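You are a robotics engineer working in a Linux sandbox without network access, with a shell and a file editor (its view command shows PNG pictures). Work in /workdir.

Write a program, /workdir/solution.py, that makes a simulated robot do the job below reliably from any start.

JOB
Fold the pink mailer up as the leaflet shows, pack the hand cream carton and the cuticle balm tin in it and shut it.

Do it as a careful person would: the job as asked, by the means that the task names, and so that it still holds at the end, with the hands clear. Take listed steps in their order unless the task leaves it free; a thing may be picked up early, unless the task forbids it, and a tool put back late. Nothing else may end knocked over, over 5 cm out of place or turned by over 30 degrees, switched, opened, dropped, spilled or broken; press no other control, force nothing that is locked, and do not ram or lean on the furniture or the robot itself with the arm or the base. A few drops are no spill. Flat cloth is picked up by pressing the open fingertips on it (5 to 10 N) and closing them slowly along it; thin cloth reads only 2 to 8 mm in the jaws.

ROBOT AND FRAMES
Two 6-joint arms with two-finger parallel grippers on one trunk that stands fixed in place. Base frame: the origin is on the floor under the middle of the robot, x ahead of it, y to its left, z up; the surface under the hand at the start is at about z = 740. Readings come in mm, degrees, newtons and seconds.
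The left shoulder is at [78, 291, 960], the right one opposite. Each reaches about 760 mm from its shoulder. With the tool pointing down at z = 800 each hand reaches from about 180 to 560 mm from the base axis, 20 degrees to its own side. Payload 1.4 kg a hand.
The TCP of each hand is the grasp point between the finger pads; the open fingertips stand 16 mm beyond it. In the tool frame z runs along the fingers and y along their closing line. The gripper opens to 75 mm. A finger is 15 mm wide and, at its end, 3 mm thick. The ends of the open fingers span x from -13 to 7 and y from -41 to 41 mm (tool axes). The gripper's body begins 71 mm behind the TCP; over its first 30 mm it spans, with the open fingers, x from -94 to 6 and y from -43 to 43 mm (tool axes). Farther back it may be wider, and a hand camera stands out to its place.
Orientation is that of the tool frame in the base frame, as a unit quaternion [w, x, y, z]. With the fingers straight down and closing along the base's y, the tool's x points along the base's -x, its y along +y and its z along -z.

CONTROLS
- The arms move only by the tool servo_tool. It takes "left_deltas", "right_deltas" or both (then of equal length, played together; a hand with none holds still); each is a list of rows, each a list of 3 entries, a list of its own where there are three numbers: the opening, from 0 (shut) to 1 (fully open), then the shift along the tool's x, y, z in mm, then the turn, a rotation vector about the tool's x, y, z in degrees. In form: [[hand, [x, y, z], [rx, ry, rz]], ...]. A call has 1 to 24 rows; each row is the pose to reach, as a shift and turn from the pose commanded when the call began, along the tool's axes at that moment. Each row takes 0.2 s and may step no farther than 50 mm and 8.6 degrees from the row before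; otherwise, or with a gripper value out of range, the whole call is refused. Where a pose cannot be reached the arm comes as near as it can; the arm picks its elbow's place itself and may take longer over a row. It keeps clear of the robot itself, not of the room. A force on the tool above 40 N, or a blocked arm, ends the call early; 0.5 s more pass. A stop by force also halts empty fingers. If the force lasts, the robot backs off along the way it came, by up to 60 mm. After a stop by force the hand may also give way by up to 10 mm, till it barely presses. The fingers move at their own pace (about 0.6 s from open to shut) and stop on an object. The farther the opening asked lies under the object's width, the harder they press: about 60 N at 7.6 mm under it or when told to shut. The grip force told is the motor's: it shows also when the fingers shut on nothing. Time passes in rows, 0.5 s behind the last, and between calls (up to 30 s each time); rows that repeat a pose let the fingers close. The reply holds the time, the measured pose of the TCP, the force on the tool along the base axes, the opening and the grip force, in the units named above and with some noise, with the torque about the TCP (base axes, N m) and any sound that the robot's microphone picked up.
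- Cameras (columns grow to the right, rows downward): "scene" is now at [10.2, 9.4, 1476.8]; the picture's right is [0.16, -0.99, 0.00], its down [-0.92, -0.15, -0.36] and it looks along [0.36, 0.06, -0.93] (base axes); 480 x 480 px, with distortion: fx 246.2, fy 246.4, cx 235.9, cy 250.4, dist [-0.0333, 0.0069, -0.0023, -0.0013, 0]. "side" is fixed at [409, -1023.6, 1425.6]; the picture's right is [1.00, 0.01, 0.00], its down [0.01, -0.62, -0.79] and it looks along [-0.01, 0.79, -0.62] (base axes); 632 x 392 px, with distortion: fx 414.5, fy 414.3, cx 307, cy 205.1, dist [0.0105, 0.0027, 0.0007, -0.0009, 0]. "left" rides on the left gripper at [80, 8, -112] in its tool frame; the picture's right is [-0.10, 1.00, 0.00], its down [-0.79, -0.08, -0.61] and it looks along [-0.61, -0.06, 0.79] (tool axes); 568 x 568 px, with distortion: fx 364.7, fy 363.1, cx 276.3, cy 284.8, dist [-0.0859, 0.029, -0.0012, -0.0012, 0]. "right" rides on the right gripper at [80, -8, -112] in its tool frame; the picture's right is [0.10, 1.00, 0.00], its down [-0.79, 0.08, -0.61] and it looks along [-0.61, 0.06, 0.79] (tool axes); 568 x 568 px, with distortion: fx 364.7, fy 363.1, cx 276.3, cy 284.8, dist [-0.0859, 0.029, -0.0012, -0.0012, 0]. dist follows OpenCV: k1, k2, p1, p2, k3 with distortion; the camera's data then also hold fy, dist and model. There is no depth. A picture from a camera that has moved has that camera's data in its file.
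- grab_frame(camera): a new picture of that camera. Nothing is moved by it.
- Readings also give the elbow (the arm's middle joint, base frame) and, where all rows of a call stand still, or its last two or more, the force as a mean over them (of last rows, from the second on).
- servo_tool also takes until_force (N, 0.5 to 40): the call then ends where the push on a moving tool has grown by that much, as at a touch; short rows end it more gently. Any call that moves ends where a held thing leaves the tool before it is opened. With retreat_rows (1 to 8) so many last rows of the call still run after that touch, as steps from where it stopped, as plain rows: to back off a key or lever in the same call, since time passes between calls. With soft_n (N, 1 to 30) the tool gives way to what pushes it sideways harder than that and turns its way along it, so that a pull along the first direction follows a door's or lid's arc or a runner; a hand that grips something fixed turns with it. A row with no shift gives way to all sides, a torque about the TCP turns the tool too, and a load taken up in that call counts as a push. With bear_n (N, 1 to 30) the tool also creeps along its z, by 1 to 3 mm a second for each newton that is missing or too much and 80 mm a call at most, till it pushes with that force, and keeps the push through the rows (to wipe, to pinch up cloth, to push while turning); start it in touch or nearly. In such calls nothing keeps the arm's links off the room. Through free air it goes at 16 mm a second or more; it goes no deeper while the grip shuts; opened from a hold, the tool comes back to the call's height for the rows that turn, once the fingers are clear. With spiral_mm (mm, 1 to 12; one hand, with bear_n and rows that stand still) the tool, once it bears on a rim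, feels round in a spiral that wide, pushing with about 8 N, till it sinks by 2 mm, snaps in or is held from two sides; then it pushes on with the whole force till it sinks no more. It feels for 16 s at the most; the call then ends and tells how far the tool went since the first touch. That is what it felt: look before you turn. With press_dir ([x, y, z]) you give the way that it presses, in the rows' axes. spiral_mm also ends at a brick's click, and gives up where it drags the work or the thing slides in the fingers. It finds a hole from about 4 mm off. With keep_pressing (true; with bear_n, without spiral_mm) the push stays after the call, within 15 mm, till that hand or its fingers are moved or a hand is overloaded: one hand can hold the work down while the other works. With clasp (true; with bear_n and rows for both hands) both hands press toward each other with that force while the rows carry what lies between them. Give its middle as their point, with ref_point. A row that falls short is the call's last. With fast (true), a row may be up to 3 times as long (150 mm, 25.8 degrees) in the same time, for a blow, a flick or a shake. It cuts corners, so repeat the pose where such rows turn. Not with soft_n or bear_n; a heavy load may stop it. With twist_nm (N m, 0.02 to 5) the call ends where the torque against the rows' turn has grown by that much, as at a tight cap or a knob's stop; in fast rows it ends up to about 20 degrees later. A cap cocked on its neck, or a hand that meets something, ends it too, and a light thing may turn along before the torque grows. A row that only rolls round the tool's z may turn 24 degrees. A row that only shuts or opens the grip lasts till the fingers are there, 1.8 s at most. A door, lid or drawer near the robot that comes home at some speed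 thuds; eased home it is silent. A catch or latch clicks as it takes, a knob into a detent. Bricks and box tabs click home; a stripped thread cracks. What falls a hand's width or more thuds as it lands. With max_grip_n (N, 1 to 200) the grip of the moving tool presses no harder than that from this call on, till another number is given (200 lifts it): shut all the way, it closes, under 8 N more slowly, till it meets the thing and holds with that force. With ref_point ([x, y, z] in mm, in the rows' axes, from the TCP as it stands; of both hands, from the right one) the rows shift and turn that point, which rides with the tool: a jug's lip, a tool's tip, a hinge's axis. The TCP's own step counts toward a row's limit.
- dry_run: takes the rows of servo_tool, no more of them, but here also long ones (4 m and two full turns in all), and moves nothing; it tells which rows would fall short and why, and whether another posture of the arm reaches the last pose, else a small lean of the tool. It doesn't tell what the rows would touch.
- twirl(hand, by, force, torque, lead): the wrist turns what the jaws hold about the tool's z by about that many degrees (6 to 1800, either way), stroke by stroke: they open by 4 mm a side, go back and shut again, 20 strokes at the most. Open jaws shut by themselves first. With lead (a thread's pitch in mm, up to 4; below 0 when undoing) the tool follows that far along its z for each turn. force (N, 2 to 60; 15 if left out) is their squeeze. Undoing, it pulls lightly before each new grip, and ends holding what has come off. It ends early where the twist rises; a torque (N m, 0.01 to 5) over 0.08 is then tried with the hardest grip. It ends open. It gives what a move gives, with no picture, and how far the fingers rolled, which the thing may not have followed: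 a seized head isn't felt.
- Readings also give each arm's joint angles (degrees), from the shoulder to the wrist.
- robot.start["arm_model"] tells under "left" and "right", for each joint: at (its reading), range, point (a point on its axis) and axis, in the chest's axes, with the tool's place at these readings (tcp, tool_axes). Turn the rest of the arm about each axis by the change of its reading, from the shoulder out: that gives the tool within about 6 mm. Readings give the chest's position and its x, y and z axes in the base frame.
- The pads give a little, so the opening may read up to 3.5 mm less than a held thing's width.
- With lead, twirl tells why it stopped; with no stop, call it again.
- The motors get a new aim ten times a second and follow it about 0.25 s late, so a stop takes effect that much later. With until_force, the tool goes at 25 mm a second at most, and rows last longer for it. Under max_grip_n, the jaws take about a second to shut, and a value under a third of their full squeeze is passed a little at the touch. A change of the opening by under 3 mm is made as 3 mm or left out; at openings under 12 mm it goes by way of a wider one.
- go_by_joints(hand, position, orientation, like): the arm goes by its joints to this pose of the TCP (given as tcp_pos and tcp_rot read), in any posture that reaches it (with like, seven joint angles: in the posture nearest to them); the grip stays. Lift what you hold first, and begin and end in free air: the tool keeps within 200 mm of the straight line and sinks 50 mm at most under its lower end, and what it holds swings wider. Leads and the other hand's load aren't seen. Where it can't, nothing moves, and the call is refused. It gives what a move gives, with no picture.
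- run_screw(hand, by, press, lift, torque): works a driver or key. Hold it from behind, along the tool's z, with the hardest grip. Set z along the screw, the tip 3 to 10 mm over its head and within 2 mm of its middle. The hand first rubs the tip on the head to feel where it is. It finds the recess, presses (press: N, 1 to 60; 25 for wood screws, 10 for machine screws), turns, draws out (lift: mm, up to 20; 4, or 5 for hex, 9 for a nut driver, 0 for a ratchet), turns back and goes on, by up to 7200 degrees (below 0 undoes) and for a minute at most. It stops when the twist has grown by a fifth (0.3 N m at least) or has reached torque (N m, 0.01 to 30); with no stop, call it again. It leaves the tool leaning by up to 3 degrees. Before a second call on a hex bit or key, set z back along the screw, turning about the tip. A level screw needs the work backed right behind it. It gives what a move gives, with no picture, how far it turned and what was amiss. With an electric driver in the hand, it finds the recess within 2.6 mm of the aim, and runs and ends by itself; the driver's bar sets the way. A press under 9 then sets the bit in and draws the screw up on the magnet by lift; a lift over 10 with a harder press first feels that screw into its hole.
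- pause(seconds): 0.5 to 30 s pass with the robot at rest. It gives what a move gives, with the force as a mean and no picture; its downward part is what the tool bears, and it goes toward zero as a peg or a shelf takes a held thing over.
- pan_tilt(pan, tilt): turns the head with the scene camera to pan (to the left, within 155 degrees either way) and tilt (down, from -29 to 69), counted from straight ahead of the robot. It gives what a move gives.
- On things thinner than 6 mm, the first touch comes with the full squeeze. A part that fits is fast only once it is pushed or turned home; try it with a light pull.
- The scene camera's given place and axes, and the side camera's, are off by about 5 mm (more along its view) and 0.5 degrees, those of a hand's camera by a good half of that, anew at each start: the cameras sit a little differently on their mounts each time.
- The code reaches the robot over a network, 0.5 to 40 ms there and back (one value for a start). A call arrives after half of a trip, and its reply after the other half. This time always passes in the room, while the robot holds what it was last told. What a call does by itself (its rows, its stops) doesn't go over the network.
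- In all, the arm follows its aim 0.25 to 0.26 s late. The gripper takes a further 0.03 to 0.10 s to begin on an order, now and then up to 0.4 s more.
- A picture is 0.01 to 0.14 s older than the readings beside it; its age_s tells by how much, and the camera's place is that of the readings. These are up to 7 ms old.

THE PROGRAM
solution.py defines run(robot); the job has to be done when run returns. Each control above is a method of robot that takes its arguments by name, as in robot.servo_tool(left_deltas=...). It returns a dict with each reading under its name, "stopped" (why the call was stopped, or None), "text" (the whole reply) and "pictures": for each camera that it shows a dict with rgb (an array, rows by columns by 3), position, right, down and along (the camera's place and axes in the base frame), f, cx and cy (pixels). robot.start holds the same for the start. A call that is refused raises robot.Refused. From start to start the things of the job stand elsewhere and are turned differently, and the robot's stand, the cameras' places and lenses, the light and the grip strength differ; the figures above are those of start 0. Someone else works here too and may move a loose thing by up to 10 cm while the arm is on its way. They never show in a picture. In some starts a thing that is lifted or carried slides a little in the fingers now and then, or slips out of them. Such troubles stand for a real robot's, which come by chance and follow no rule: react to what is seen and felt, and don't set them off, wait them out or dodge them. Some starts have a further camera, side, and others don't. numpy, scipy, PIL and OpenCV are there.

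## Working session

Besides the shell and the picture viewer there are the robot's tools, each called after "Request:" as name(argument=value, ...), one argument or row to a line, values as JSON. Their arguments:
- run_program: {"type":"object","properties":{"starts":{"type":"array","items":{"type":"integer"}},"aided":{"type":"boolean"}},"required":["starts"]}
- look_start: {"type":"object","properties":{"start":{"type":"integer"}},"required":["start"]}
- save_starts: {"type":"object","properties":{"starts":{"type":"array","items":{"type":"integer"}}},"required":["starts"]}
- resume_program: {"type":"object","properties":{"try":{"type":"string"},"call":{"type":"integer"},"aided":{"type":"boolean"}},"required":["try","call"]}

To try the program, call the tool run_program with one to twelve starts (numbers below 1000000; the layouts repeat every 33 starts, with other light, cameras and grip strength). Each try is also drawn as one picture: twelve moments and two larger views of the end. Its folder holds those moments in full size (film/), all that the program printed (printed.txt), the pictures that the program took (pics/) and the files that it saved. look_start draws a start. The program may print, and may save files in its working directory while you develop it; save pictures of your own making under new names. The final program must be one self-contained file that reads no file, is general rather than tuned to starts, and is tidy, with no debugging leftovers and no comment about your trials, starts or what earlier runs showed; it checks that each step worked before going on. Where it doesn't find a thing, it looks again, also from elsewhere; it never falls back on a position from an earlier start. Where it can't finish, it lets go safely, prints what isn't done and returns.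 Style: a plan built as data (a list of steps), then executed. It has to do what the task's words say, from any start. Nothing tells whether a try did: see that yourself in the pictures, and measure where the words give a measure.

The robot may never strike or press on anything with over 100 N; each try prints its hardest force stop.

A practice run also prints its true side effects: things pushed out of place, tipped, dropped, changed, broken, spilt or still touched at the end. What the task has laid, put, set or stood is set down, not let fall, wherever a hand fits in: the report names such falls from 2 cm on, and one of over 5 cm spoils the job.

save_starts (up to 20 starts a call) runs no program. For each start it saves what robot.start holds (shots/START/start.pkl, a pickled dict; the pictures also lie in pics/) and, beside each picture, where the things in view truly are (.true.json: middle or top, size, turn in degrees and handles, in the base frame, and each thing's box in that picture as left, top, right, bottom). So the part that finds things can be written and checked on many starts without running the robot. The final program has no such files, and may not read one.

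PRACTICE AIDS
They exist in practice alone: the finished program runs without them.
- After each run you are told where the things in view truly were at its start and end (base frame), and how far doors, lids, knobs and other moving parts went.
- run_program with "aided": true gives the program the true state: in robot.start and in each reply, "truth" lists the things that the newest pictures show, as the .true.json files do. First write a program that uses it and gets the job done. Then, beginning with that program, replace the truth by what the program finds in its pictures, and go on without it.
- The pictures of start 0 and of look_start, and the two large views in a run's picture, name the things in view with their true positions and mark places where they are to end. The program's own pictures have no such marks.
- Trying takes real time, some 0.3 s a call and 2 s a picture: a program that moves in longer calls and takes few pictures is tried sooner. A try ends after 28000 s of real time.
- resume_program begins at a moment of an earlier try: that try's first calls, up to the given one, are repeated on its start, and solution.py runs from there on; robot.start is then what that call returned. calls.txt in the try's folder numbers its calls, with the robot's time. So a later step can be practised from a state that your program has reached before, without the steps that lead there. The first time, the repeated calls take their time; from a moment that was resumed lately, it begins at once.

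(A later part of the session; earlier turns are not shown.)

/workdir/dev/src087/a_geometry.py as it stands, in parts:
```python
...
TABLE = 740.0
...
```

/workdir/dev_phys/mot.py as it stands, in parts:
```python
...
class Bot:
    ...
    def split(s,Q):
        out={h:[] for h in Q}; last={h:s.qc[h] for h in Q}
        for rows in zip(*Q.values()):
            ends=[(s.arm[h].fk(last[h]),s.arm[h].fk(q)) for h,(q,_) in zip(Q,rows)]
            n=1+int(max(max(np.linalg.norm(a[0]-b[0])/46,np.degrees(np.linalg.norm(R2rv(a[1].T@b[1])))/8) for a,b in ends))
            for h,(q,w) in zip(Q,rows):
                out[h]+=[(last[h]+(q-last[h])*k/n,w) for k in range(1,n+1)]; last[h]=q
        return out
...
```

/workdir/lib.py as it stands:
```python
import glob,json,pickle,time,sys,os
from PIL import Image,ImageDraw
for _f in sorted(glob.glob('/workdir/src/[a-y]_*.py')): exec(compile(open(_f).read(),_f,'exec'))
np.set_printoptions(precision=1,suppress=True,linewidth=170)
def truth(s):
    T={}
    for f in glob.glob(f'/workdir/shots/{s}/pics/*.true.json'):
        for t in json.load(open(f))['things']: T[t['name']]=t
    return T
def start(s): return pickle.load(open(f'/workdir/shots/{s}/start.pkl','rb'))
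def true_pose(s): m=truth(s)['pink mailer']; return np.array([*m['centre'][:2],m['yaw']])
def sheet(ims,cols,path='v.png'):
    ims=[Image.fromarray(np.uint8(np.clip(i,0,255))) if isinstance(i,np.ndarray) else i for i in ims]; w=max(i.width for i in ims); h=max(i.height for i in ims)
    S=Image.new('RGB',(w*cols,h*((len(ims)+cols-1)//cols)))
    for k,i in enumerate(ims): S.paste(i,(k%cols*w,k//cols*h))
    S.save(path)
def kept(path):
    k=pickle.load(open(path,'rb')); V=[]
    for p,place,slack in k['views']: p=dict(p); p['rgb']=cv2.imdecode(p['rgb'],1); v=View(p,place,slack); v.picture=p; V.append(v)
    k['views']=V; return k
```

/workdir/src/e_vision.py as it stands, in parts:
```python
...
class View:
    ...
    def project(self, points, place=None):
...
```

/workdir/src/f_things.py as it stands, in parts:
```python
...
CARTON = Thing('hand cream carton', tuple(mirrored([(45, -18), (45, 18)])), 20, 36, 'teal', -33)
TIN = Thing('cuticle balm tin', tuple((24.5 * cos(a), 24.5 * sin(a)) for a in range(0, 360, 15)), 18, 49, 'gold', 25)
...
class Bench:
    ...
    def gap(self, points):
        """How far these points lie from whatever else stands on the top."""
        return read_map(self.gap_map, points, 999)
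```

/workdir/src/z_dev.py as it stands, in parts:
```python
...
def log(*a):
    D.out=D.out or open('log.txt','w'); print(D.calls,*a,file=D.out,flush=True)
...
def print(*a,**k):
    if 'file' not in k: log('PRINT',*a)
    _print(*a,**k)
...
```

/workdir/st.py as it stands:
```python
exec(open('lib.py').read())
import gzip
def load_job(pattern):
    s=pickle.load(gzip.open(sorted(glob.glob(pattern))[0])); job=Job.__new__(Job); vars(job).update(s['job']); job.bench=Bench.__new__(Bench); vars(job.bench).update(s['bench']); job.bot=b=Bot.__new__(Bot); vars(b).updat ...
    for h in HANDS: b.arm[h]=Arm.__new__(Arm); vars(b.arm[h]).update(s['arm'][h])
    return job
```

View /workdir/runs/099_start62/film.png

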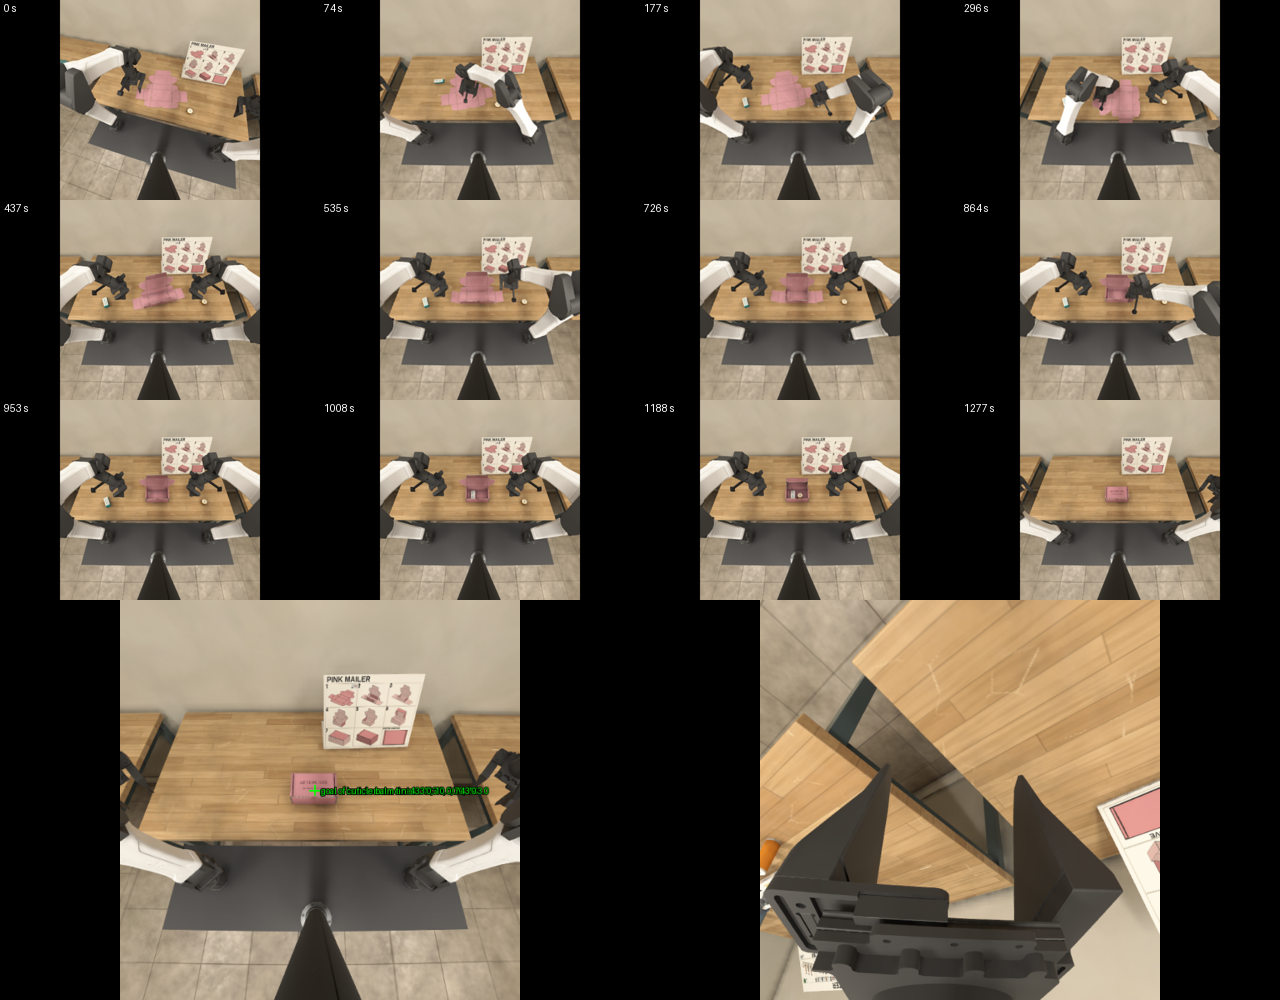

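```bash
cd /workdir && cat > tries.py <<'E'
import sys,glob,re,collections
for d in sorted(glob.glob(f'runs/{sys.argv[1]}_start*')):
    L=open(d+'/log.txt').read().split('\n'); c=collections.Counter(re.sub(r'\d+ STEP | t=\d+|the ','',l) for l in L if 'STEP' in l)
    odd=[l[:120] for l in L if ('POSE WRONG' in l or 'PRINT' in l or 'Traceback' in l or 'REFUSED' in l)]
    cyc=[sum('seat_tabs' in l for l in L)]
    print(d[-7:],{k:v for k,v in c.items() if v>(2 if k.startswith(('lift','lay','turn')) else 1)},'seat stops',cyc,*odd,sep=' | ')
E
python3 tries.py 099; cat src/i_tray.py
```

```text
start48 | {} | seat stops | [4]
start60 | {'put hand cream carton aside': 12} | seat stops | [0] | 223 PRINT put the hand cream carton aside: stopped in row 15 (left hand): the force on the tool passed its limit at 40 N | 250 PRINT put the hand cream carton aside: stopped in row 15 (left hand): the force on the tool passed its limit at 40 N | 259 PRINT Stopped: could not put the hand cream carton aside. Not done: put the hand cream carton aside; put the cuticle
start61 | {'put hand cream carton aside': 3} | seat stops | [7] | 340 PRINT lift the right side: stopped in row 13 (right hand): the force on the tool passed its limit at 40 N (the readi
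start62 | {'put hand cream carton aside': 3, 'pack hand cream carton': 2} | seat stops | [4] | 523 PRINT pack the hand cream carton: stopped in row 5 (left hand): the held thing left the tool; the commanded pose is 
start63 | {'lay blank sideways': 3, 'raise back wall': 2} | seat stops | [4] | 226 PRINT raise the back wall: stopped in row 9 (left hand): the force on the tool passed its limit at 40 N (the reading
start64 | {} | seat stops | [4]
start65 | {} | seat stops | [4]
start66 | {} | seat stops | [5] | 131 PRINT lay the blank sideways: stopped in row 11 (right hand): the force on the tool passed its limit at 40 N (the re
start67 | {} | seat stops | [4]
start68 | {'fold right ears in': 3} | seat stops | [4]
start69 | {} | seat stops | [4]
start70 | {'put hand cream carton aside': 2} | seat stops | [4]


# ============================================================================================================= the tray

# How the tool leans out to the side, and swings towards the front, as an ear or a wing goes round: angle, lean, swing.
EAR_LEAN = {'front': [(0, 40, 55), (50, 45, 40), (100, 55, 20), (160, 55, 15)],
            'back': [(0, 58, 0), (50, 55, 10), (100, 45, 35), (160, 35, 60)]}
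WING_LEAN = [(0, 50, 14), (50, 50, 18), (100, 48, 32), (160, 46, 48)]


def facing_pose(job):
    """The box before the robot with its front wall towards it."""
    return np.array([job.depth + 36, 0, job.state[2] + wrap(270 - job.state[2])])


def plan_carry(job, goal):
    """The hand, and its poses on the front wall, that take the box farthest towards the goal."""
    now, wall, plans = job.state[:3], job.angle('front'), []
    for hand, k, u in product(HANDS, (1, -1), (-45, 45)):
        arm, q, ways = job.bot.arm[hand], None, []
        for t in np.linspace(0, 1, 13):
            box = frame_at(now + (goal - now) * t)
            tip = box.point(u, -WALL - 44 * cos(wall), 2 + 44 * sin(wall))
            tool = box.tool([0, cos(wall), -sin(wall)], [k, 0, 0])
            q = arm.solve(tip, tool, q)
            if q is None or abs(q[5]) > 110 or q[3] > 84 or arm.outward(tip) @ box.vector(0, 1, 0) < -.2:
                break
            ways.append(Way(tip, tool))
        plans.append((len(ways) - (abs(q[5]) / 200 if len(ways) == 13 else 0), hand, ways))
    _, hand, ways = max(plans, key=lambda plan: plan[0])
    if len(ways) < 2:
        raise Trouble('no hand can take the front wall along')
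    return hand, ways


def place_box(job):
    (shift_tray if all(side_locked(job, hand) for hand in HANDS) else carry_box)(job)


def carry_box(job):
    """Slide and turn the box by its front wall."""
    bot, goal = job.bot, facing_pose(job)
    hand, ways = plan_carry(job, goal)
    job.park([OTHER[hand]])
    tip, tool = ways[0][:2]
    bot.move({hand: [bot.via(hand, tip - 100 * tool[:, 2] - job.box.vector(0, 40, 0), tool, 45),
                     bot.via(hand, tip - 60 * tool[:, 2], tool), Way(tip - 30 * tool[:, 2], tool), ways[0],
                     Way(width=0, rows=4)]}, grip=25)
    job.state[:3] += (goal - job.state[:3]) * (len(ways) - 1) / 12
    bot.move({hand: ways[1:]}, step=15)
    tip, tool = ways[-1][:2]
    bot.move({hand: [Way(width=45, rows=2), Way(tip - 45 * tool[:, 2]),
                     bot.via(hand, tip - 100 * tool[:, 2] - job.box.vector(0, 40, 0), tool)]})


def shift_tray(job):
    """Clamp the finished tray by its side walls between the hands' fingertips, and slide it."""
    bot, goal = job.bot, facing_pose(job)

    def beside(hand, pose, off, z=38, force=0, rows=1):
        box, k = frame_at(pose), SIDE[hand]
        tip = box.point(k * (SIDE_WALL + off), 0, z)
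        tool = bot.arm[hand].eased(tip, box.tool([-.7 * k, .3, -1], [0, -1, 0]))
        return Way(tip, tool, 0, box.vector(-k * force, 0, 0), rows)

    bot.move({hand: [beside(hand, job.state, 55, 130)._replace(width=75, free=True)] for hand in HANDS})
    job.refine('left')
    now = job.state[:3].copy()
    bot.move({hand: [beside(hand, now, 50, 110, rows=3), beside(hand, now, 25), beside(hand, now, 4, rows=3),
                     beside(hand, now, 4, force=6, rows=3)] for hand in HANDS})
    job.state[:3] = goal
    bot.move({hand: [beside(hand, pose, 4, force=6) for pose in np.linspace(now, goal, 5)] + [Way(rows=2)]
              + [beside(hand, goal, 4, rows=2), beside(hand, goal, 30, rows=2), beside(hand, goal, 60, 130)]
              for hand in HANDS}, step=15)


def lift_side(job, hand):
    lift_flap(job, hand, f'{hand} inner', (SIDE[hand] * RIDGE, -5), 60, back=24, again=34)


def slanting(box, k, lean, swing):
    """The tool leaning out to side k, swung towards the front."""
    pointing = [-k * sin(lean) * cos(swing), sin(lean) * sin(swing), -cos(lean)]
    return box.tool(pointing, [-k * sin(swing), -cos(swing), 0])


def hold_floor(job, hand):
    """Pin the box down by its floor, leaning away from the other hand and from the lid."""
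    bot, k, tool = job.bot, SIDE[hand], job.box.tool([-.58 * SIDE[hand], .6, -1], [0, -1, 0])
    bot.move({hand: [bot.via(hand, job.box.point(k * 35, -45, 110), tool)]})
    job.refine(hand)
    bot.move({hand: [Way(job.box.point(k * 12, -25, 80), tool, 0, rows=3), Way(job.box.point(-k * 6, -4, 50)),
                     Way(job.box.point(-k * 9, 0, 28), rows=2)]})
    bot.settle(hand)
    bot.move({hand: press(job.box.point(-k * 9, 0, CARD + 2), tool, 12)[1:]})


def let_go(job, hand):
    box, k = job.box, SIDE[hand]
    job.bot.move({hand: rise(job.bot, hand, 35) + [Way(box.point(k * 12, -25, 80)), Way(box.point(k * 60, -70, 130))]})


class Swing:
    """An ear or a wing as it turns about a point of its crease."""

    def __init__(self, job, hand, name, at, leans):
        panel = panel_frames(job.state)[PANELS[name].parent]
        self.arm, self.box, self.k, self.leans = job.bot.arm[hand], job.box, SIDE[hand], np.transpose(leans)
        self.hinge = panel.point(*at, CARD / 2)
        self.out, self.inside = panel.vector(self.k, 0, 0), panel.vector(0, 0, 1)

    def ray(self, angle):
        return self.out * cos(angle) + self.inside * sin(angle)

    def behind(self, angle, radius, push=0, up=0):
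        """The shut fingertips behind the flap when it stands at that angle."""
        tip = self.hinge + radius * self.ray(angle) - 5 * self.ray(angle + 90) + up * UP
        tip[2] = max(tip[2], TABLE + 14.5)
        lean, swing = (np.interp(angle, self.leans[0], column) for column in self.leans[1:])
        return Way(tip, self.arm.eased(tip, slanting(self.box, self.k, lean, swing)), 0, push * self.ray(angle + 90))

    def round(self, radius, over):
        return [self.behind(angle, radius, 1.25 + angle / 85) for angle in np.linspace(25, over, 7)]

    def back(self, radius, over):
        return [self.behind(angle, radius) for angle in np.linspace(over - 25, 80, 3)] + [self.behind(55, radius + 12)]


def fold_ears(job, hand):
    """Fold one side's ears in, well past square, and hold them there."""
    bot, k = job.bot, SIDE[hand]
    hold_floor(job, OTHER[hand])
    for wall, v, over in (('front', -WALL - 17, 133), ('back', WALL + 17, 138)):
        name = f'{hand} {wall} ear'
        if job.angle(name) < EAR_IN:
            ear = Swing(job, hand, name, (k * 90, v), EAR_LEAN[wall])
            bot.move({hand: [ear.behind(-10, 90, up=90)._replace(free=True), ear.behind(-15, 80), ear.behind(-15, 42)]})
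            job.expect({name: 88, wall: 68})
            bot.move({hand: [ear.behind(0, 38, 1)] + ear.round(38, over)}, step=20)
            bot.wait(8)
            bot.move({hand: ear.back(38, over) + [ear.behind(35, 70, up=60)]}, step=20)
    bot.move({hand: [job.lookout(hand)]})
    let_go(job, OTHER[hand])


def nudge_walls(job, hand):
    """Push the front and the back wall upright again, as folding the ears has leaned them out."""
    bot, k = job.bot, SIDE[hand]
    hold_floor(job, OTHER[hand])
    box = job.box
    job.expect({'front': 84, 'back': 82})
    bot.move({hand: [bot.via(hand, box.point(k * 150, -110, 110), box.tool([-k * .55, .36, -1], [0, -1, 0]), 0),
                     Way(box.point(k * 65, -115, 60)), Way(box.point(k * 65, -100, 48)),
                     Way(box.point(k * 65, -72, 50), push=box.vector(0, 2, 0), rows=4), Way(rows=2),
                     Way(box.point(k * 65, -95, 50), push=NO_PUSH), Way(box.point(k * 170, -100, 110)),
                     Way(box.point(k * 190, 30, 70), slanting(box, k, 66, 6)),
                     Way(box.point(k * 170, 105, 50)), Way(box.point(k * 75, 105, 38)),
                     Way(box.point(k * 75, 64, 38), push=box.vector(0, -2, 0), rows=5), Way(rows=2),
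                     Way(box.point(k * 75, 85, 38), push=NO_PUSH), Way(box.point(k * 170, 85, 50)),
                     Way(box.point(k * 220, 0, 90)), job.lookout(hand)]}, step=25)
    let_go(job, OTHER[hand])


def inner_bend(job, hand):
    """The angle between a side's outer and inner wall, which two creases share."""
    return job.angle(f'{hand} top') + job.angle(f'{hand} inner')


def raise_side(job, hand, top=91):
    """Pinch the inner wall and swing the outer wall up by it, against the ears."""
    bot, k, outer, inner = job.bot, SIDE[hand], f'{hand} outer', f'{hand} inner'
    hold_floor(job, OTHER[hand])
    side, first, bend = Crease(job.box, (k * SIDE_WALL, 0), (k, 0)), job.angle(outer), inner_bend(job, hand)

    def pinch(angle, bend, width, force=0, out=0, rows=1):
        slope = angle + bend
        tip = (side.point(18, 0, CARD / 2) + 70 * side.ray(angle) + (38 + out) * side.ray(slope)
               + max(0, width / 2 - 9) * (slope < 50) * side.ray(slope + 90))
        return Way(tip, side.leaning(90 - max(36, slope), 28), width,
                   force * (1.5 * side.ray(angle) + 2 * side.ray(angle + 90)), rows)

    start = pinch(first, bend, 38, out=50)
    bot.move({hand: [bot.via(hand, start.tip + 60 * UP, start.tool, 38), start]})
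    bot.settle(hand)
    bot.move({hand: [pinch(first, bend, 38, rows=4), pinch(first, max(bend, 34 - first), 0, rows=5)]}, grip=25)
    job.expect({outer: 55, inner: 25})
    bot.move({hand: [pinch(first + (top - first) * t, bend + (5 - bend) * t ** .7, 0, 1)
                     for t in np.linspace(0, 1, 9)[1:]]}, step=25)
    bot.wait(7)
    bot.move({hand: [pinch(angle, 15, 0, .3) for angle in (80, 65)]
              + [pinch(57, 22, 36, rows=3), pinch(57, 22, 36, out=45), job.lookout(hand)]}, step=25)
    let_go(job, OTHER[hand])


def roll_side(job, hand):
    """Roll an inner wall over the ears and down, and press it till its tabs click into the floor."""
    bot, clicks = job.bot, job.bot.clicks
    try:
        side = roll_over(job, hand)
        seat_tabs(bot, hand, side, clicks)
    finally:
        if bot.clicks > clicks:
            job.fix({f'{hand} top': 86, f'{hand} inner': 94, f'{hand} front ear': 90, f'{hand} back ear': 90})
    bot.move({hand: [Way(push=NO_PUSH), Way(width=45, rows=3), Way(side.point(40, 0, 100)), job.lookout(hand)]})


def side_locked(job, hand):
    return f'{hand} inner' in job.fixed and job.angle(f'{hand} outer') > 80


def roll_over(job, hand):
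    """Push an inner wall over and down with one finger, till the fingers straddle the double wall."""
    bot, k = job.bot, SIDE[hand]
    hold_floor(job, OTHER[hand])
    side = Crease(job.box, (k * SIDE_WALL, 36), (k, 0))
    first, bend = job.angle(f'{hand} outer'), inner_bend(job, hand)
    upright = 92 + max(bend + 5, 48)

    def on_inner(outer, inner, push, off=4):
        """The inner fingertip on the inner wall, with the two walls at these angles to the table."""
        tool, inward = side.leaning(np.interp(inner, [90, 135, 172, 250], [30, 20, 8, 1]), 51), side.ray(inner + 90)
        tip = side.point(0, 0, CARD / 2) + 66 * side.ray(outer) + 46 * side.ray(inner) - off * inward
        width = 62 if inner < 180 else 7 - 50 * cos(inner)
        return Way(tip + across(tool, side.ray(0)) * width / 2, tool, width, push * inward)

    def on_outer(outer, push, off=0):
        """The outer fingertip on the outer wall, with the other finger above the inner wall."""
        way, tool = side.under(outer, 52, push), side.leaning(max(10, 98 - outer), 51)
        return Way(way.tip + off * side.ray(0) - across(tool, side.ray(0)) * 34, tool, 68, way.push)

    if bend < 70:
        approach = [on_inner(first, first + bend, 0, off) for off in (55, 25)]
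        rising = [on_inner(first + (92 - first) * t, first + bend + (upright - first - bend) * t, 1 + 2 * t)
                  for t in (0, .3, .6, 1)]
    else:
        approach = [on_outer(first, 0, off) for off in (45, 20)]
        rising, upright = [on_outer(first + (92 - first) * t, 3 * t) for t in (0, .3, .6, 1)], min(upright - 10, 200)
    bot.move({hand: [bot.via(hand, approach[0].tip + 45 * UP, *approach[0][1:3]), approach[0],
                     approach[1]._replace(rows=2)]})
    bot.settle(hand)
    job.expect({f'{hand} outer': 90, f'{hand} top': 84, f'{hand} inner': 96})
    over = [on_inner(92, inner, 3) for inner in (155, 172, 190, 208) if inner > upright + 5]
    bot.move({hand: rising + over}, step=15)
    bot.move({hand: [on_inner(92, inner, 2)._replace(rows=2) for inner in (225, 240)]
              + [Way(side.point(0, -7, 25), width=18, push=NO_PUSH, rows=4)]}, grip=20)
    let_go(job, OTHER[hand])
    return side


def seat_tabs(bot, hand, side, clicks):
    """Bear on the double wall's ridge with the palm, and squeeze it by turns till the tabs click home."""
    tool = side.leaning(0, 52)
    palm = np.r_[-25 * UP, np.cross(tool @ [.006, 0, -.087], -25 * UP)]
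    bot.move({hand: [Way(side.point(0, -4.5, 23), tool, 13, rows=4)]}, grip=25)
    for width in [13] + 8 * [0, 13]:
        with suppress(Trouble):
            bot.move({hand: [Way(side.point(0, -4, 18), tool, width, palm), Way(rows=6)]}, grip=45)
        if bot.clicks > clicks + 1 and width:
            break
```

```bash
cd /workdir && ./lg.sh 099_start68 "fold the left ears" "roll the left" | cut -c1-330; ./lg.sh 099_start63 "lay the" "turn the box" | cut -c1-330; ./lg.sh 099_start66 "lay the" "lift the" | cut -c1-330;  ./lg.sh 099_start70 STEP "lay the" | cut -c1-330; grep -n "40 N" runs/099_start6[136]/log.txt | grep '!!' | sed 's/(the readings.*one..//' | cut -c1-250
```

```text
== runs/099_start68

285 fold left ears in: [429 0 272] front~77 back~68 tuck~25 LFE=86 LBE=90 LI=27 RI=28
310 fold right ears in: 322 !! ['the right forearm leant on something, up to 8 N'] fold_ears:8 F 15 7 [429 9 272] back~84 RFE=90
333 fold right ears in: [427 18 270] back~77 RBE=17
350 fold right ears in: [428 17 269] back~67 RBE=86
368 set walls upright: [429 18 269] front~84 back~84
385 raise left side: [430 19 269] LO=50 LI=22
403 raise right side: [430 18 269] RO=50 RI=22
== runs/099_start63

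122 lay blank sideways: [471 -1 155]
133 lay blank sideways: [418 62 176]
143 lay blank sideways: [388 65 183]
153 lift front wall: [388 64 183] front=16
169 lift front wall: 178 !! ['row 17 (left hand): the held thing left the tool [383 62 180] front=29
188 lift tuck flap: [383 64 180] tuck=16
200 lift tuck flap: 209 !! ['row 15 (right hand): the held thing left the tool [373 65 182] tuck=32
219 raise back wall: 224 !! ['row 9 (left hand): 40 N  [373 64 182]
238 raise back wall: [374 61 182] back=38 tuck=22(+3)
256 fold front back wall up: [375 55 182] front=83 back=83
== runs/099_start66

125 lay blank sideways: 129 !! ['row 11 (right hand): 40 N  [365 -49 348]
143 lay blank sideways: [394 -72 358]
== runs/099_start70

0 find blank calibrate: ton0.74/4 tin0.75/9 66 offset [-3.7 -2.6 -1.3] 66 blank [278.3 22.4 240.7] edge 184.0 lead left carton [224 316 94] true [225. 317.6 92.7] lm tin [402 -255 0] true [401. -257.5 -0.3] [278 22 241]
72 put hand cream carton aside: ton0.82/2 ton0.76/2 [278 22 241]
89 put hand cream carton aside: ton0.86/3 ton0.82/3 [278 22 241]
105 put cuticle balm tin aside: tin0.90/3 tin0.88/4 [278 22 241]
runs/099_start61/log.txt:62:338   !! ['stopped in row 13 (right hand): the force on the tool passed its limit at 40 N  lift_flap:24 F 1 3
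runs/099_start63/log.txt:40:224   !! ['stopped in row 9 (left hand): the force on the tool passed its limit at 40 N  raise_back:21 F 1 1
runs/099_start66/log.txt:19:129   !! ['stopped in row 11 (right hand): the force on the tool passed its limit at 40 N  drag_blank:13 F 2 1
```

```bash
cd /workdir && grep -H "leant" runs/0[89]*/log.txt | cut -c1-200; sed -n '/^310 STEP/,/^368 STEP/p' runs/099_start68/log.txt | cut -c1-200; sed -n '318,328p' runs/099_start68/calls.txt | tr '\n' ';'; ls runs/099_start68/film
```

```text
runs/080_start0/log.txt:389   !! ['the right forearm leant on something, up to 5 N']
runs/080_start0/log.txt:424   !! ['the right forearm leant on something, up to 12 N']
runs/080_start1/log.txt:363   !! ['the right forearm leant on something, up to 8 N']
runs/081_start0/log.txt:361   !! ['the right forearm leant on something, up to 8 N']
runs/081_start4/log.txt:481   !! ['the right forearm leant on something, up to 10 N']
runs/099_start66/log.txt:348   !! ['the right forearm leant on something, up to 11 N'] fold_ears:8 F 15 1
runs/099_start68/log.txt:322   !! ['the right forearm leant on something, up to 8 N'] fold_ears:8 F 15 7
runs/099_start70/log.txt:349   !! ['the right forearm leant on something, up to 10 N'] fold_ears:8 F 16 6
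310 STEP fold the right ears in t=574
312   refine left [ 1.4  0.2 -0. ] err [-0.  -0.2 -0. ]
322   !! ['the right forearm leant on something, up to 8 N'] fold_ears:8 F 15 7
333   look 2.0s  [429.    9.2 271.9] err[-1.  -0.3 -0.3] front~75 back~84 tuck~24 LFE=86 LBE=89(+3) LI=27 RFE=90 RI=28
333 STEP fold the right ears in t=639
335   refine left [1.5 0.5 0. ] err [ 0.5  0.2 -0.2]
350   look 1.4s  [426.7  18.1 269.9] err[-1.2 -0.2 -0.5] front~75 back~77 tuck~24 LFE=86 LBE=89 LI=26 RFE=90 RBE=17 RI=28
350 STEP fold the right ears in t=681
352   refine left [1.4 0.4 0. ] err [ 0.2  0.2 -0.5]
368   look 1.4s  [427.8  17.1 268.9] err[-1.1 -0.5  0.1] front~75 back~67 tuck~25 LFE=86 LBE=89 LI=26 RFE=89 RBE=86 RI=28
368 STEP set the walls upright t=724
318 593.2 s servo_tool;319 596.4 s servo_tool;320 605.0 s pause;321 607.8 s servo_tool;322 612.0 s servo_tool;323 615.4 s servo_tool;324 623.9 s pause;325 627.3 s servo_tool;326 630.9 s servo_tool;327 633.7 s servo_tool;328 637.1 s servo_tool;00_0s.png
01_74s.png
02_124s.png
03_228s.png
04_391s.png
05_540s.png
06_637s.png
07_760s.png
08_901s.png
09_1088s.png
10_1178s.png
11_1270s.png
```

View /workdir/runs/099_start68/film.png

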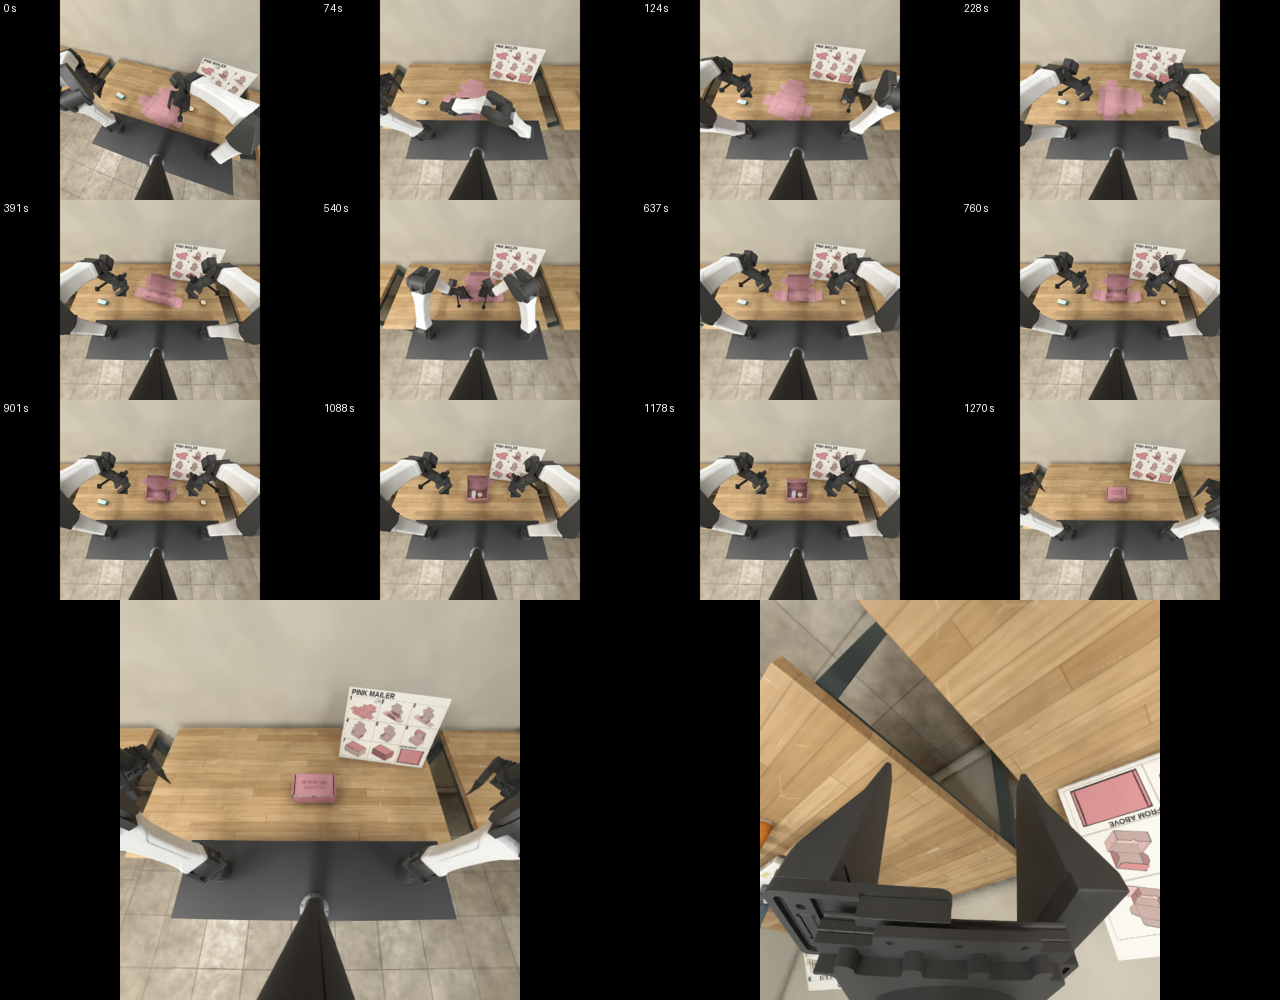

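```bash
cd /workdir && cat > u7.py <<'E'
exec(open('st.py').read())
import json
for s in list(range(33)):
    T=truth(s); L=T.get('leaflet'); print(s,L and {k:v for k,v in L.items() if k in('centre','size','yaw')},T['pink mailer']['centre'][:2],[k for k in T if 'mailer' not in k and k not in ('leaflet',CARTON.name,TIN.name)])
E
python3 u7.py; cat fk.py | cut -c1-260; sed -n 30,70p src/f_things.py
```

```text
0 None [294.0, 53.0] []
1 None [389.0, 54.0] []
2 None [328.0, 94.0] []
3 None [443.0, 228.0] []
4 None [282.0, 25.0] []
5 None [439.0, -165.0] []
6 None [371.0, -17.0] []
7 None [459.0, -76.0] []
8 None [415.0, 50.0] []
9 None [329.0, -16.0] []
10 None [362.0, -14.0] []
11 None [422.0, -22.0] []
12 None [530.0, 100.0] []
13 None [467.0, -183.0] []
14 None [354.0, -42.0] []
15 None [300.0, 59.0] []
16 None [440.0, 135.0] []
17 None [462.0, -70.0] []
18 None [431.0, 67.0] []
19 None [480.0, -29.0] []
20 None [461.0, -29.0] []
21 None [382.0, -12.0] []
22 None [444.0, -22.0] []
23 None [457.0, 111.0] []
24 {'centre': [746.0, -239.0, 873.0], 'size': [420.0, 193.0, 265.0], 'yaw': -107.0} [428.0, 148.0] []
25 None [443.0, 91.0] []
26 None [451.0, 128.0] []
27 None [511.0, -17.0] []
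28 None [454.0, 17.0] []
29 None [429.0, 98.0] []
30 None [485.0, -23.0] []
31 None [402.0, -100.0] []
32 None [424.0, -33.0] []
# kinematic stand-in robot + clearance report.  exec after lib.py
def parts(A,q,w):
    p,Q,P,X=A.true_chain(q)[:4]; t=p+Q@[0,0,16]; L={}; fin=[];bar=[]; line=np.linspace
    for s in (1,-1):
        for z in (25,35,45,55,62): fin+=list(line([6,s*(w/2+3+.36*z),-z],[-10-.73*z,s*(w/2+3+.25*z),-z],9))
        bar+=list(line([6,s*(w/2+25),-67],[-94,s*(w/2+25),-67],10))+list(line([-94,s*(w/2+25),-67],[-94,s*w/2,-67],3))
    rail=[v for z in (-87,-105) for y in (-43,43) for v in line([6,y,z],[-94,y,z],10)]+[v for z in (-87,-105) for x in (6,-94) for v in line([x,-43,z],[x,43,z],9)]
    for n,pts,r in (('finger',fin,0),('bar',bar,2),('rail',rail,0),('cyl',[[-44,0,-z] for z in (130,160,190)],32),('cam',[[80,0,-128]],20),('stalk',line([0,0,-128],[60,0,-128],5),6)): L[n]=(t+np.array(pts,float)@Q.T,r)
    L['housing']=(P[4]-np.outer([10,35],X[4]),32); L['forearm']=(line(P[3],P[2],8),38); return L
class Fake:
    class Refused(Exception): pass
    def __init__(s,k):
        s.start=st=start(k); s.K={h:Arm(st,h) for h in HANDS}; s.r=dict(st); s.r.update(text='t:',stopped=None); s.t=0; s.n=0; s.found={}; s.state=lambda:None; s.tag=''; s.moving=lambda:()
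        s.q={h:np.array(st[h+'_joint angles'])[JOINTS] for h in HANDS}; s.c={h:read_pose(st,h) for h in HANDS}; s.w={h:75 for h in HANDS}; s.low=999
    def out(s):
        s.n+=1
        for h in HANDS:
            p,Q=s.c[h]; j=np.zeros(7); j[JOINTS]=s.q[h]; s.r.update({h+'_tcp_pos':list(p),h+'_tcp_rot':list(np.roll(Rotation.from_matrix(Q).as_quat(),1)),h+'_joint angles':list(j),h+'_gripper_width':s.w[h],'t':s.t})
        return dict(s.r)
    def note(s,*k,d=0):
        k=(s.tag,)+k; x=s.state(); at=[] if x is None else [frame_at(x).local(p+Q@TIP).round().astype(int).tolist() for h,(p,Q) in s.c.items() if k[1] in('##',h[0])]
        s.found[k]=min(s.found.get(k,(999,)),(d,str(at).replace(' ','')[1:-1]))
    def check(s,moved):
        d=length(np.subtract(*[p+Q@[-44,0,-144] for p,Q in s.c.values()]))
        if d<152: s.note('##','wrists',d=d)
        P={h:parts(s.K[h],s.q[h],s.w[h]) for h in HANDS}
        for a,(p,r) in P['left'].items():
            for b,(p2,r2) in P['right'].items():
                d=np.linalg.norm(p[:,None]-p2,axis=2).min()-r-r2
                if d<(40 if 'forearm' in (a,b) else 10): s.note('##',a+'/'+b,d=d)
        x=s.state()
        for h in moved:
            p,Q=s.c[h]; s.low=min(s.low,(p+Q@TIP)[2]-TABLE)
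            if not clear_of_plate(p+Q@TIP,Q): s.note('##',h[0]+' plate')
            for part,(pts,r) in P[h].items():
                if pts[:,2].min()-r<742: s.note(h[0],part+'/table',d=pts[:,2].min()-r-740)
                for name,f in (panel_frames(x).items() if x is not None else []):
                    if list(PANELS).index(name) in s.moving(): continue
                    l=f.local(pts); poly=np.float32(PANELS[name].outline)
                    for a in l[np.abs(l[:,2]-1.5)<r+8]:
                        d=np.hypot(max(0,-cv2.pointPolygonTest(poly,(float(a[0]),float(a[1])),True)),a[2]-1.5)-r-1.5
                        if d<(0 if part=='finger' else 4): s.note(h[0],part+'/'+''.join(w[0] for w in name.split()).upper() if ' ' in name else part+'/'+name,d=d)
    def servo_tool(s,**k):
        s.r.pop('pictures',None)
        c0=dict(s.c); hs=[h for h in HANDS if h+'_deltas' in k]; n=len(k[hs[0]+'_deltas']); assert n<=24; s.t+=.2*n+.5
        for i in range(n):
            for h in hs:
                g,d,r=k[h+'_deltas'][i]; p,Q=c0[h]; new=(p+Q@d,Q@from_rotvec(np.radians(r)))
                if length(new[0]-s.c[h][0])>50 or angle_between(s.c[h][1],new[1])>8.6: s.note('##','step')
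                s.c[h]=new; s.q[h]=s.K[h].inverse(*new,s.q[h])[0]; s.w[h]=g*75
            s.check(hs)
        return s.out()
    def pause(s,seconds): s.t+=seconds; return s.out()
    def __getattr__(s,n): return lambda **k:s.out()
    def report(s,only=''):
        for c in dict.fromkeys(k[:2] for k in s.found):
            if only in c[1]: print('  ~~',*c,*[f'{k[2]} {d[0]:.0f}{d[1]}' for k,d in s.found.items() if k[:2]==c])
        s.found={}
            _, score, _, (column, row) = cv2.minMaxLoc(shape * np.clip(colour / .04, 0, 1) * on_bench)
            found.append((score, np.r_[pose[:2] + cell * np.array([row - half, column - half]), yaw]))
        score, pose = max(found, key=lambda f: f[0])
    return pose, score


def search_bench(view, bench, thing):
    return search_thing(view, bench, thing, np.r_[450, 0, 0], 650)


def read_map(chart, points, outside):
    return sample(chart, to_cells(points).reshape(-1, *np.shape(points)[-2:-1] or [1], 2), outside).squeeze()


class Bench:
    """The bench top as the scene camera shows it: where it ends and where something else stands on it."""

    def __init__(self, view, state):
        blank = outline_map(view, state) > 0
        card = blank | (view.from_above(view.card) > .5)
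        wood = view.from_above(view.wood) > .5
        _, parts = cv2.connectedComponents(cv2.morphologyEx(np.uint8(wood | card), cv2.MORPH_OPEN, np.ones((5, 5))))
        bare = parts == np.bincount(parts[blank], minlength=2)[1:].argmax() + 1
        wood = cv2.morphologyEx(np.uint8(bare & wood), cv2.MORPH_OPEN, np.ones((5, 5)))
        top = cv2.fillConvexPoly(np.zeros(MAP_SIZE, np.uint8), cv2.convexHull(cv2.findNonZero(wood)), 1)
        free = cv2.morphologyEx(np.uint8(bare | (top == 0)), cv2.MORPH_CLOSE, np.ones((23, 23))) & top
        taken = cv2.morphologyEx(top & ~free, cv2.MORPH_OPEN, np.ones((13, 13)))
        self.room_map = CELL * cv2.distanceTransform(free, cv2.DIST_L2, 5)
        self.gap_map = CELL * cv2.distanceTransform(1 - taken, cv2.DIST_L2, 5)
        self.edge = MAP_CORNER[0] + CELL * top[:, int(to_cells([0, 0])[0])].argmax()

    def room(self, points):
        """How far these points lie inside the bare part of the top."""
        return read_map(self.room_map, points, 0)

    def gap(self, points):
        """How far these points lie from whatever else stands on the top."""
        return read_map(self.gap_map, points, 999)
```

```bash
cd /workdir && cat lib.py | cut -c1-250; cat src/g_eyes.py | sed -n 1,182p
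```

```text
import glob,json,pickle,time,sys,os
from PIL import Image,ImageDraw
for _f in sorted(glob.glob('/workdir/src/[a-y]_*.py')): exec(compile(open(_f).read(),_f,'exec'))
np.set_printoptions(precision=1,suppress=True,linewidth=170)
def truth(s):
    T={}
    for f in glob.glob(f'/workdir/shots/{s}/pics/*.true.json'):
        for t in json.load(open(f))['things']: T[t['name']]=t
    return T
def start(s): return pickle.load(open(f'/workdir/shots/{s}/start.pkl','rb'))
def true_pose(s): m=truth(s)['pink mailer']; return np.array([*m['centre'][:2],m['yaw']])
def sheet(ims,cols,path='v.png'):
    ims=[Image.fromarray(np.uint8(np.clip(i,0,255))) if isinstance(i,np.ndarray) else i for i in ims]; w=max(i.width for i in ims); h=max(i.height for i in ims)
    S=Image.new('RGB',(w*cols,h*((len(ims)+cols-1)//cols)))
    for k,i in enumerate(ims): S.paste(i,(k%cols*w,k//cols*h))
    S.save(path)
def kept(path):
    k=pickle.load(open(path,'rb')); V=[]
    for p,place,slack in k['views']: p=dict(p); p['rgb']=cv2.imdecode(p['rgb'],1); v=View(p,place,slack); v.picture=p; V.append(v)
    k['views']=V; return k


# ============================================================================================================== looking

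PARKED = {hand: np.array([290, -SIDE[hand] * 520, 975.0]) for hand in HANDS}
MIDDLE = (0, 78, 0)                                 # of the flat blank


def calibration_poses(arm, blank, count):
    """Postures as unlike each other as can be, from which the hand's camera sees the flat blank well."""
    random, found = np.random.default_rng(0), []
    for roll, side, lean, far, *target in random.uniform([-105, -50, -15, 210, -70, 10], [105, 50, 45, 300, 70, 130],
                                                         (40 * count, 6)):
        target = blank.point(*target, 0)
        out = arm.outward(target)
        tool = turn(out, side) @ arm.radial(target, lean) @ turn(UP, roll)
        sight = tool @ [-.61, 0, .79]
        tip = target - far * sight - tool @ [80, 0, -128]
        if sight[2] < -.55 and (tip + HAND_HULL @ tool.T)[:, 2].min() > TABLE + 70 and clear_of_plate(tip, tool, 25):
            q = arm.solve(tip, tool)
            if q is not None and q[2] > 45 and q[3] < 84 and abs(q[5]) < 112:
                found.append((q, tip, tool))
    joints, chosen = np.array([q for q, _, _ in found]) * [3, 2, 2, 1, 1, .5], [0]
    while len(chosen) < min(count, len(found)):
        chosen.append(int(np.linalg.norm(joints[:, None] - joints[chosen], axis=2).min(1).argmax()))
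    return [found[k][1:] for k in sorted(chosen, key=lambda k: found[k][0][5])]


class Job:
    """Takes the pictures, and keeps what they have shown: the bench, the mailer's state and the things' poses."""

    def __init__(self, robot):
        self.bot, self.tries = Bot(robot), Counter()
        self.state = self.seen = self.scene_place = self.bench = self.lead = self.depth = self.doubted = None
        self.things, self.packed, self.lid_home = {}, set(), False
        self.moved, self.fixed = set(), set()

    @property
    def box(self):
        return frame_at(self.state)

    def angle(self, name):
        return self.state[SLOT[name]]

    def expect(self, angles):
        """Note where creases should come to rest; the next look seeks them over their whole range."""
        self.state = changed(self.state, angles)
        self.moved |= set(angles)

    def fix(self, angles):
        """Note creases that are held at these angles from now on."""
        self.state, self.seen = changed(self.state, angles), changed(self.seen, angles)
        self.fixed |= set(angles)

    def picture(self, camera):
        return self.bot.call('grab_frame', camera=camera)['pictures'][camera]

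    def mount(self, hand, picture):
        (tcp, tool), (at, look) = read_pose(self.bot.readings, hand), read_camera(picture)
        return (at - tcp) @ tool, tool.T @ look

    def view(self, camera):
        picture = self.picture(camera)
        if camera == 'scene':
            return View(picture, self.scene_place or read_camera(picture), SCENE_SLACK)
        place = self.bot.arm[camera].camera(*self.bot.posture(camera), self.mount(camera, picture))[0]
        return View(picture, place, HAND_SLACK)

    def park(self, hands=HANDS):
        """Take the hands out to the sides, where they hide nothing from the scene camera."""
        self.bot.move({hand: [self.bot.via(hand, PARKED[hand], self.bot.arm[hand].radial(PARKED[hand], 10), 75)]
                       for hand in hands}, step=45)

    def find_blank(self):
        view = self.view('scene')
        flat, _ = search_mailer(view, np.r_[420, 0, 0, np.zeros(len(CREASES))], range(0, 360, 6))
        fit = fit_mailer(flat, np.r_[10, 10, 4, np.zeros(len(CREASES))], [view])
        if fit.share < .6:
            raise Trouble('the flat blank is not in sight')
        return fit.state, view

    def sight_blank(self, hand, state, reach):
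        """Where the hand's camera is, as the flat blank tells it."""
        picture, blank = self.picture(hand), frame_at(state)
        posture, mount = self.bot.posture(hand), self.mount(hand, picture)
        view = View(picture, self.bot.arm[hand].camera(*posture, mount)[0], np.full(6, reach / 3))
        fit = fit_mailer(state, np.zeros(len(state)), [view], np.geomspace(reach, 3, 6))
        at, look = fit.places[0]
        if fit.share > .6 and fit.matched > 40:
            return Sighting(hand, posture, mount, (blank.local(at), blank.axes.T @ look), fit.information)

    def calibrate(self):
        """Learn where the hands and the cameras truly are, from many views of the flat blank."""
        self.scene_place = None
        self.bot.call('pan_tilt', pan=0, tilt=66)
        self.park()
        first, _ = self.find_blank()
        state, sightings = first.copy(), []
        for hand in HANDS:
            self.bot.arm[hand].cal = CAL_MEAN.copy()
            for k, (tip, tool) in enumerate(calibration_poses(self.bot.arm[hand], frame_at(first), 14)):
                with suppress(Trouble):
                    self.bot.move({hand: [Way(tip, tool, free=True)]}, step=45)
                seen = self.sight_blank(hand, state, 40 if k < 4 else 20)
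                if seen:
                    sightings.append(seen)
                    state[:3] = calibrate_arms(self.bot.arm, sightings, first[:3])
            self.park([hand])
        last, view = self.find_blank()
        if length(last[:2] - first[:2]) > 2.5 or abs(wrap(last[2] - first[2])) > 1:
            raise Trouble('the blank has been moved')
        if min(sum(seen.hand == hand for seen in sightings) for hand in HANDS) < 8:
            raise Trouble('too few views show the blank')
        view.slack = np.r_[6, 6, 8, 3, 3, 3]
        view.place = self.scene_place = fit_mailer(state, np.zeros(len(state)), [view]).places[0]
        self.state, self.seen, self.bench = state, state.copy(), Bench(view, state)
        self.depth = max(390, self.bench.edge + 100)
        self.lead = 'left' if 80 < state[2] % 360 < 260 else 'right'
        for thing in (CARTON, TIN):
            pose, score = search_bench(view, self.bench, thing)
            if score > .45:
                self.things[thing.name] = pose

    def lookout(self, hand):
        """Where a hand's camera sees the whole mailer, aslant from its own side."""
        corners = np.vstack(panel_corners(self.state))[:, :2]
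        centre = np.r_[(corners.min(0) + corners.max(0)) / 2, TABLE]
        tip = np.array([np.clip(centre[0] - 75, 270, 420), centre[1] - SIDE[hand] * 225, TABLE + 200])
        out = unit((tip - centre) * [1, 1, 0])
        return self.bot.via(hand, tip, tool_axes(-out * sin(28) - UP * cos(28), out), 75)

    def fitted(self, state, views, shift=6):
        slack = np.r_[shift, shift, shift / 3, [0 if name in self.fixed else 10 if name in self.moved else 3
                                                 for name in CREASES]]
        fit = fit_mailer(state, slack, views)
        return fit._replace(state=np.r_[fit.state[:3], np.maximum(fit.state[3:], 0)])

    def look(self):
        """Bring the mailer's state up to date from both hands' cameras and the scene camera."""
        self.bot.move({hand: [self.lookout(hand)] for hand in HANDS}, step=40, grip=200)
        views = [self.view(camera) for camera in (*HANDS, 'scene')]
        self.bot.restart()
        self.interpret(views)

    def look_again(self):
        """Seek the mailer all over the bench, with every folded crease in doubt, and look from where it is found."""
        self.park()
        self.state = search_mailer(self.view('scene'), self.state, range(-180, 180, 6))[0]
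        self.moved |= {name for name in CREASES if self.angle(name) > 5}
        self.look()

    def best_fit(self, guess, views):
        sought = search_mailer(views[-1], guess, range(-30, 31, 6))[0]
        fit = max((self.fitted(state, views) for state in (guess, sought)), key=lambda fit: fit.matched)
        state = fit.state
        for name in (name for name in CREASES if name in self.moved - self.fixed):
            state = changed(state, {name: search_crease(state, views, name, np.arange(0, 121, 5))})
        return max(fit, self.fitted(state, views), key=lambda fit: fit.matched)

    def interpret(self, views):
        """Begin from the state that is expected; if that fits badly, from the one seen last, or from halfway."""
        fits = []
        for part in (0, 1, .5):
            if not any(fit.share > .75 for fit in fits):
                fits.append(self.best_fit(self.state + part * (self.seen - self.state), views))
        fit = max(fits, key=lambda fit: fit.matched * fit.share)
        if fit.share < .55:
            raise Trouble('the mailer is not seen as expected')
        self.state, self.seen, self.moved = fit.state, fit.state.copy(), set()

    def refine(self, hand):
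        """Check from close by that the mailer lies where it was seen, and take its pose from there. Where a whole
        look has borne out a pose that a close view failed to show, that pose stands."""
        view = self.view(hand)
        view.slack = 2.5 * HAND_SLACK
        fit = fit_mailer(self.state, np.r_[2.5, 2.5, .8, np.where(self.state[3:] > 5, 5, .5)], [view])
        if fit.share > .45:
            self.state, view.place = np.r_[fit.state[:3], self.state[3:]], fit.places[0]
        elif self.doubted is None or length(self.doubted - self.state[:2]) > 5:
            self.doubted = self.state[:2].copy()
            raise Trouble('the mailer is not where it was seen')
        return view
```

```bash
cd /workdir && cat > u8.py <<'E'
exec(open('st.py').read())
ims=[]
for s in (66,68,70,67,48,62):
    f=sorted(glob.glob(f'runs/099_start{s}/k*_look.pkl'))[0]; job=load_job(sorted(glob.glob(f'runs/099_start{s}/s0*'))[0])
    ps=sorted(glob.glob(f'runs/099_start{s}/pics/*_scene.png'))
    im=np.array(Image.open(ps[1]).convert('RGB')); v=kept(f)['views'][-1]
    x,y=np.mgrid[200:900:2.,300:-800:-2.]; P=np.stack([x,y,np.full(x.shape,TABLE)],-1)[::-1]
    px=v.project(P); top=cv2.remap(im,np.float32(px[...,0]),np.float32(px[...,1]),cv2.INTER_LINEAR)
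    g=job.bench.gap(P); top[(g>0.5)&(g<4)]=(255,0,0)
    for X in range(300,900,100): top[(900-X)//2,::4]=(0,0,255)
    for Y in range(-700,300,100): top[::4,(300-Y)//2]=(0,0,255)
    ims.append(top); print(s,job.depth,job.bench.edge,ps[1])
sheet(ims,2)
E
python3 u8.py
```

```text
66 390 184.0 runs/099_start66/pics/004_scene.png
68 390 192.0 runs/099_start68/pics/004_scene.png
70 390 184.0 runs/099_start70/pics/003_scene.png
67 390 200.0 runs/099_start67/pics/003_scene.png
48 390 180.0 runs/099_start48/pics/004_scene.png
62 390 220.0 runs/099_start62/pics/003_scene.png
```

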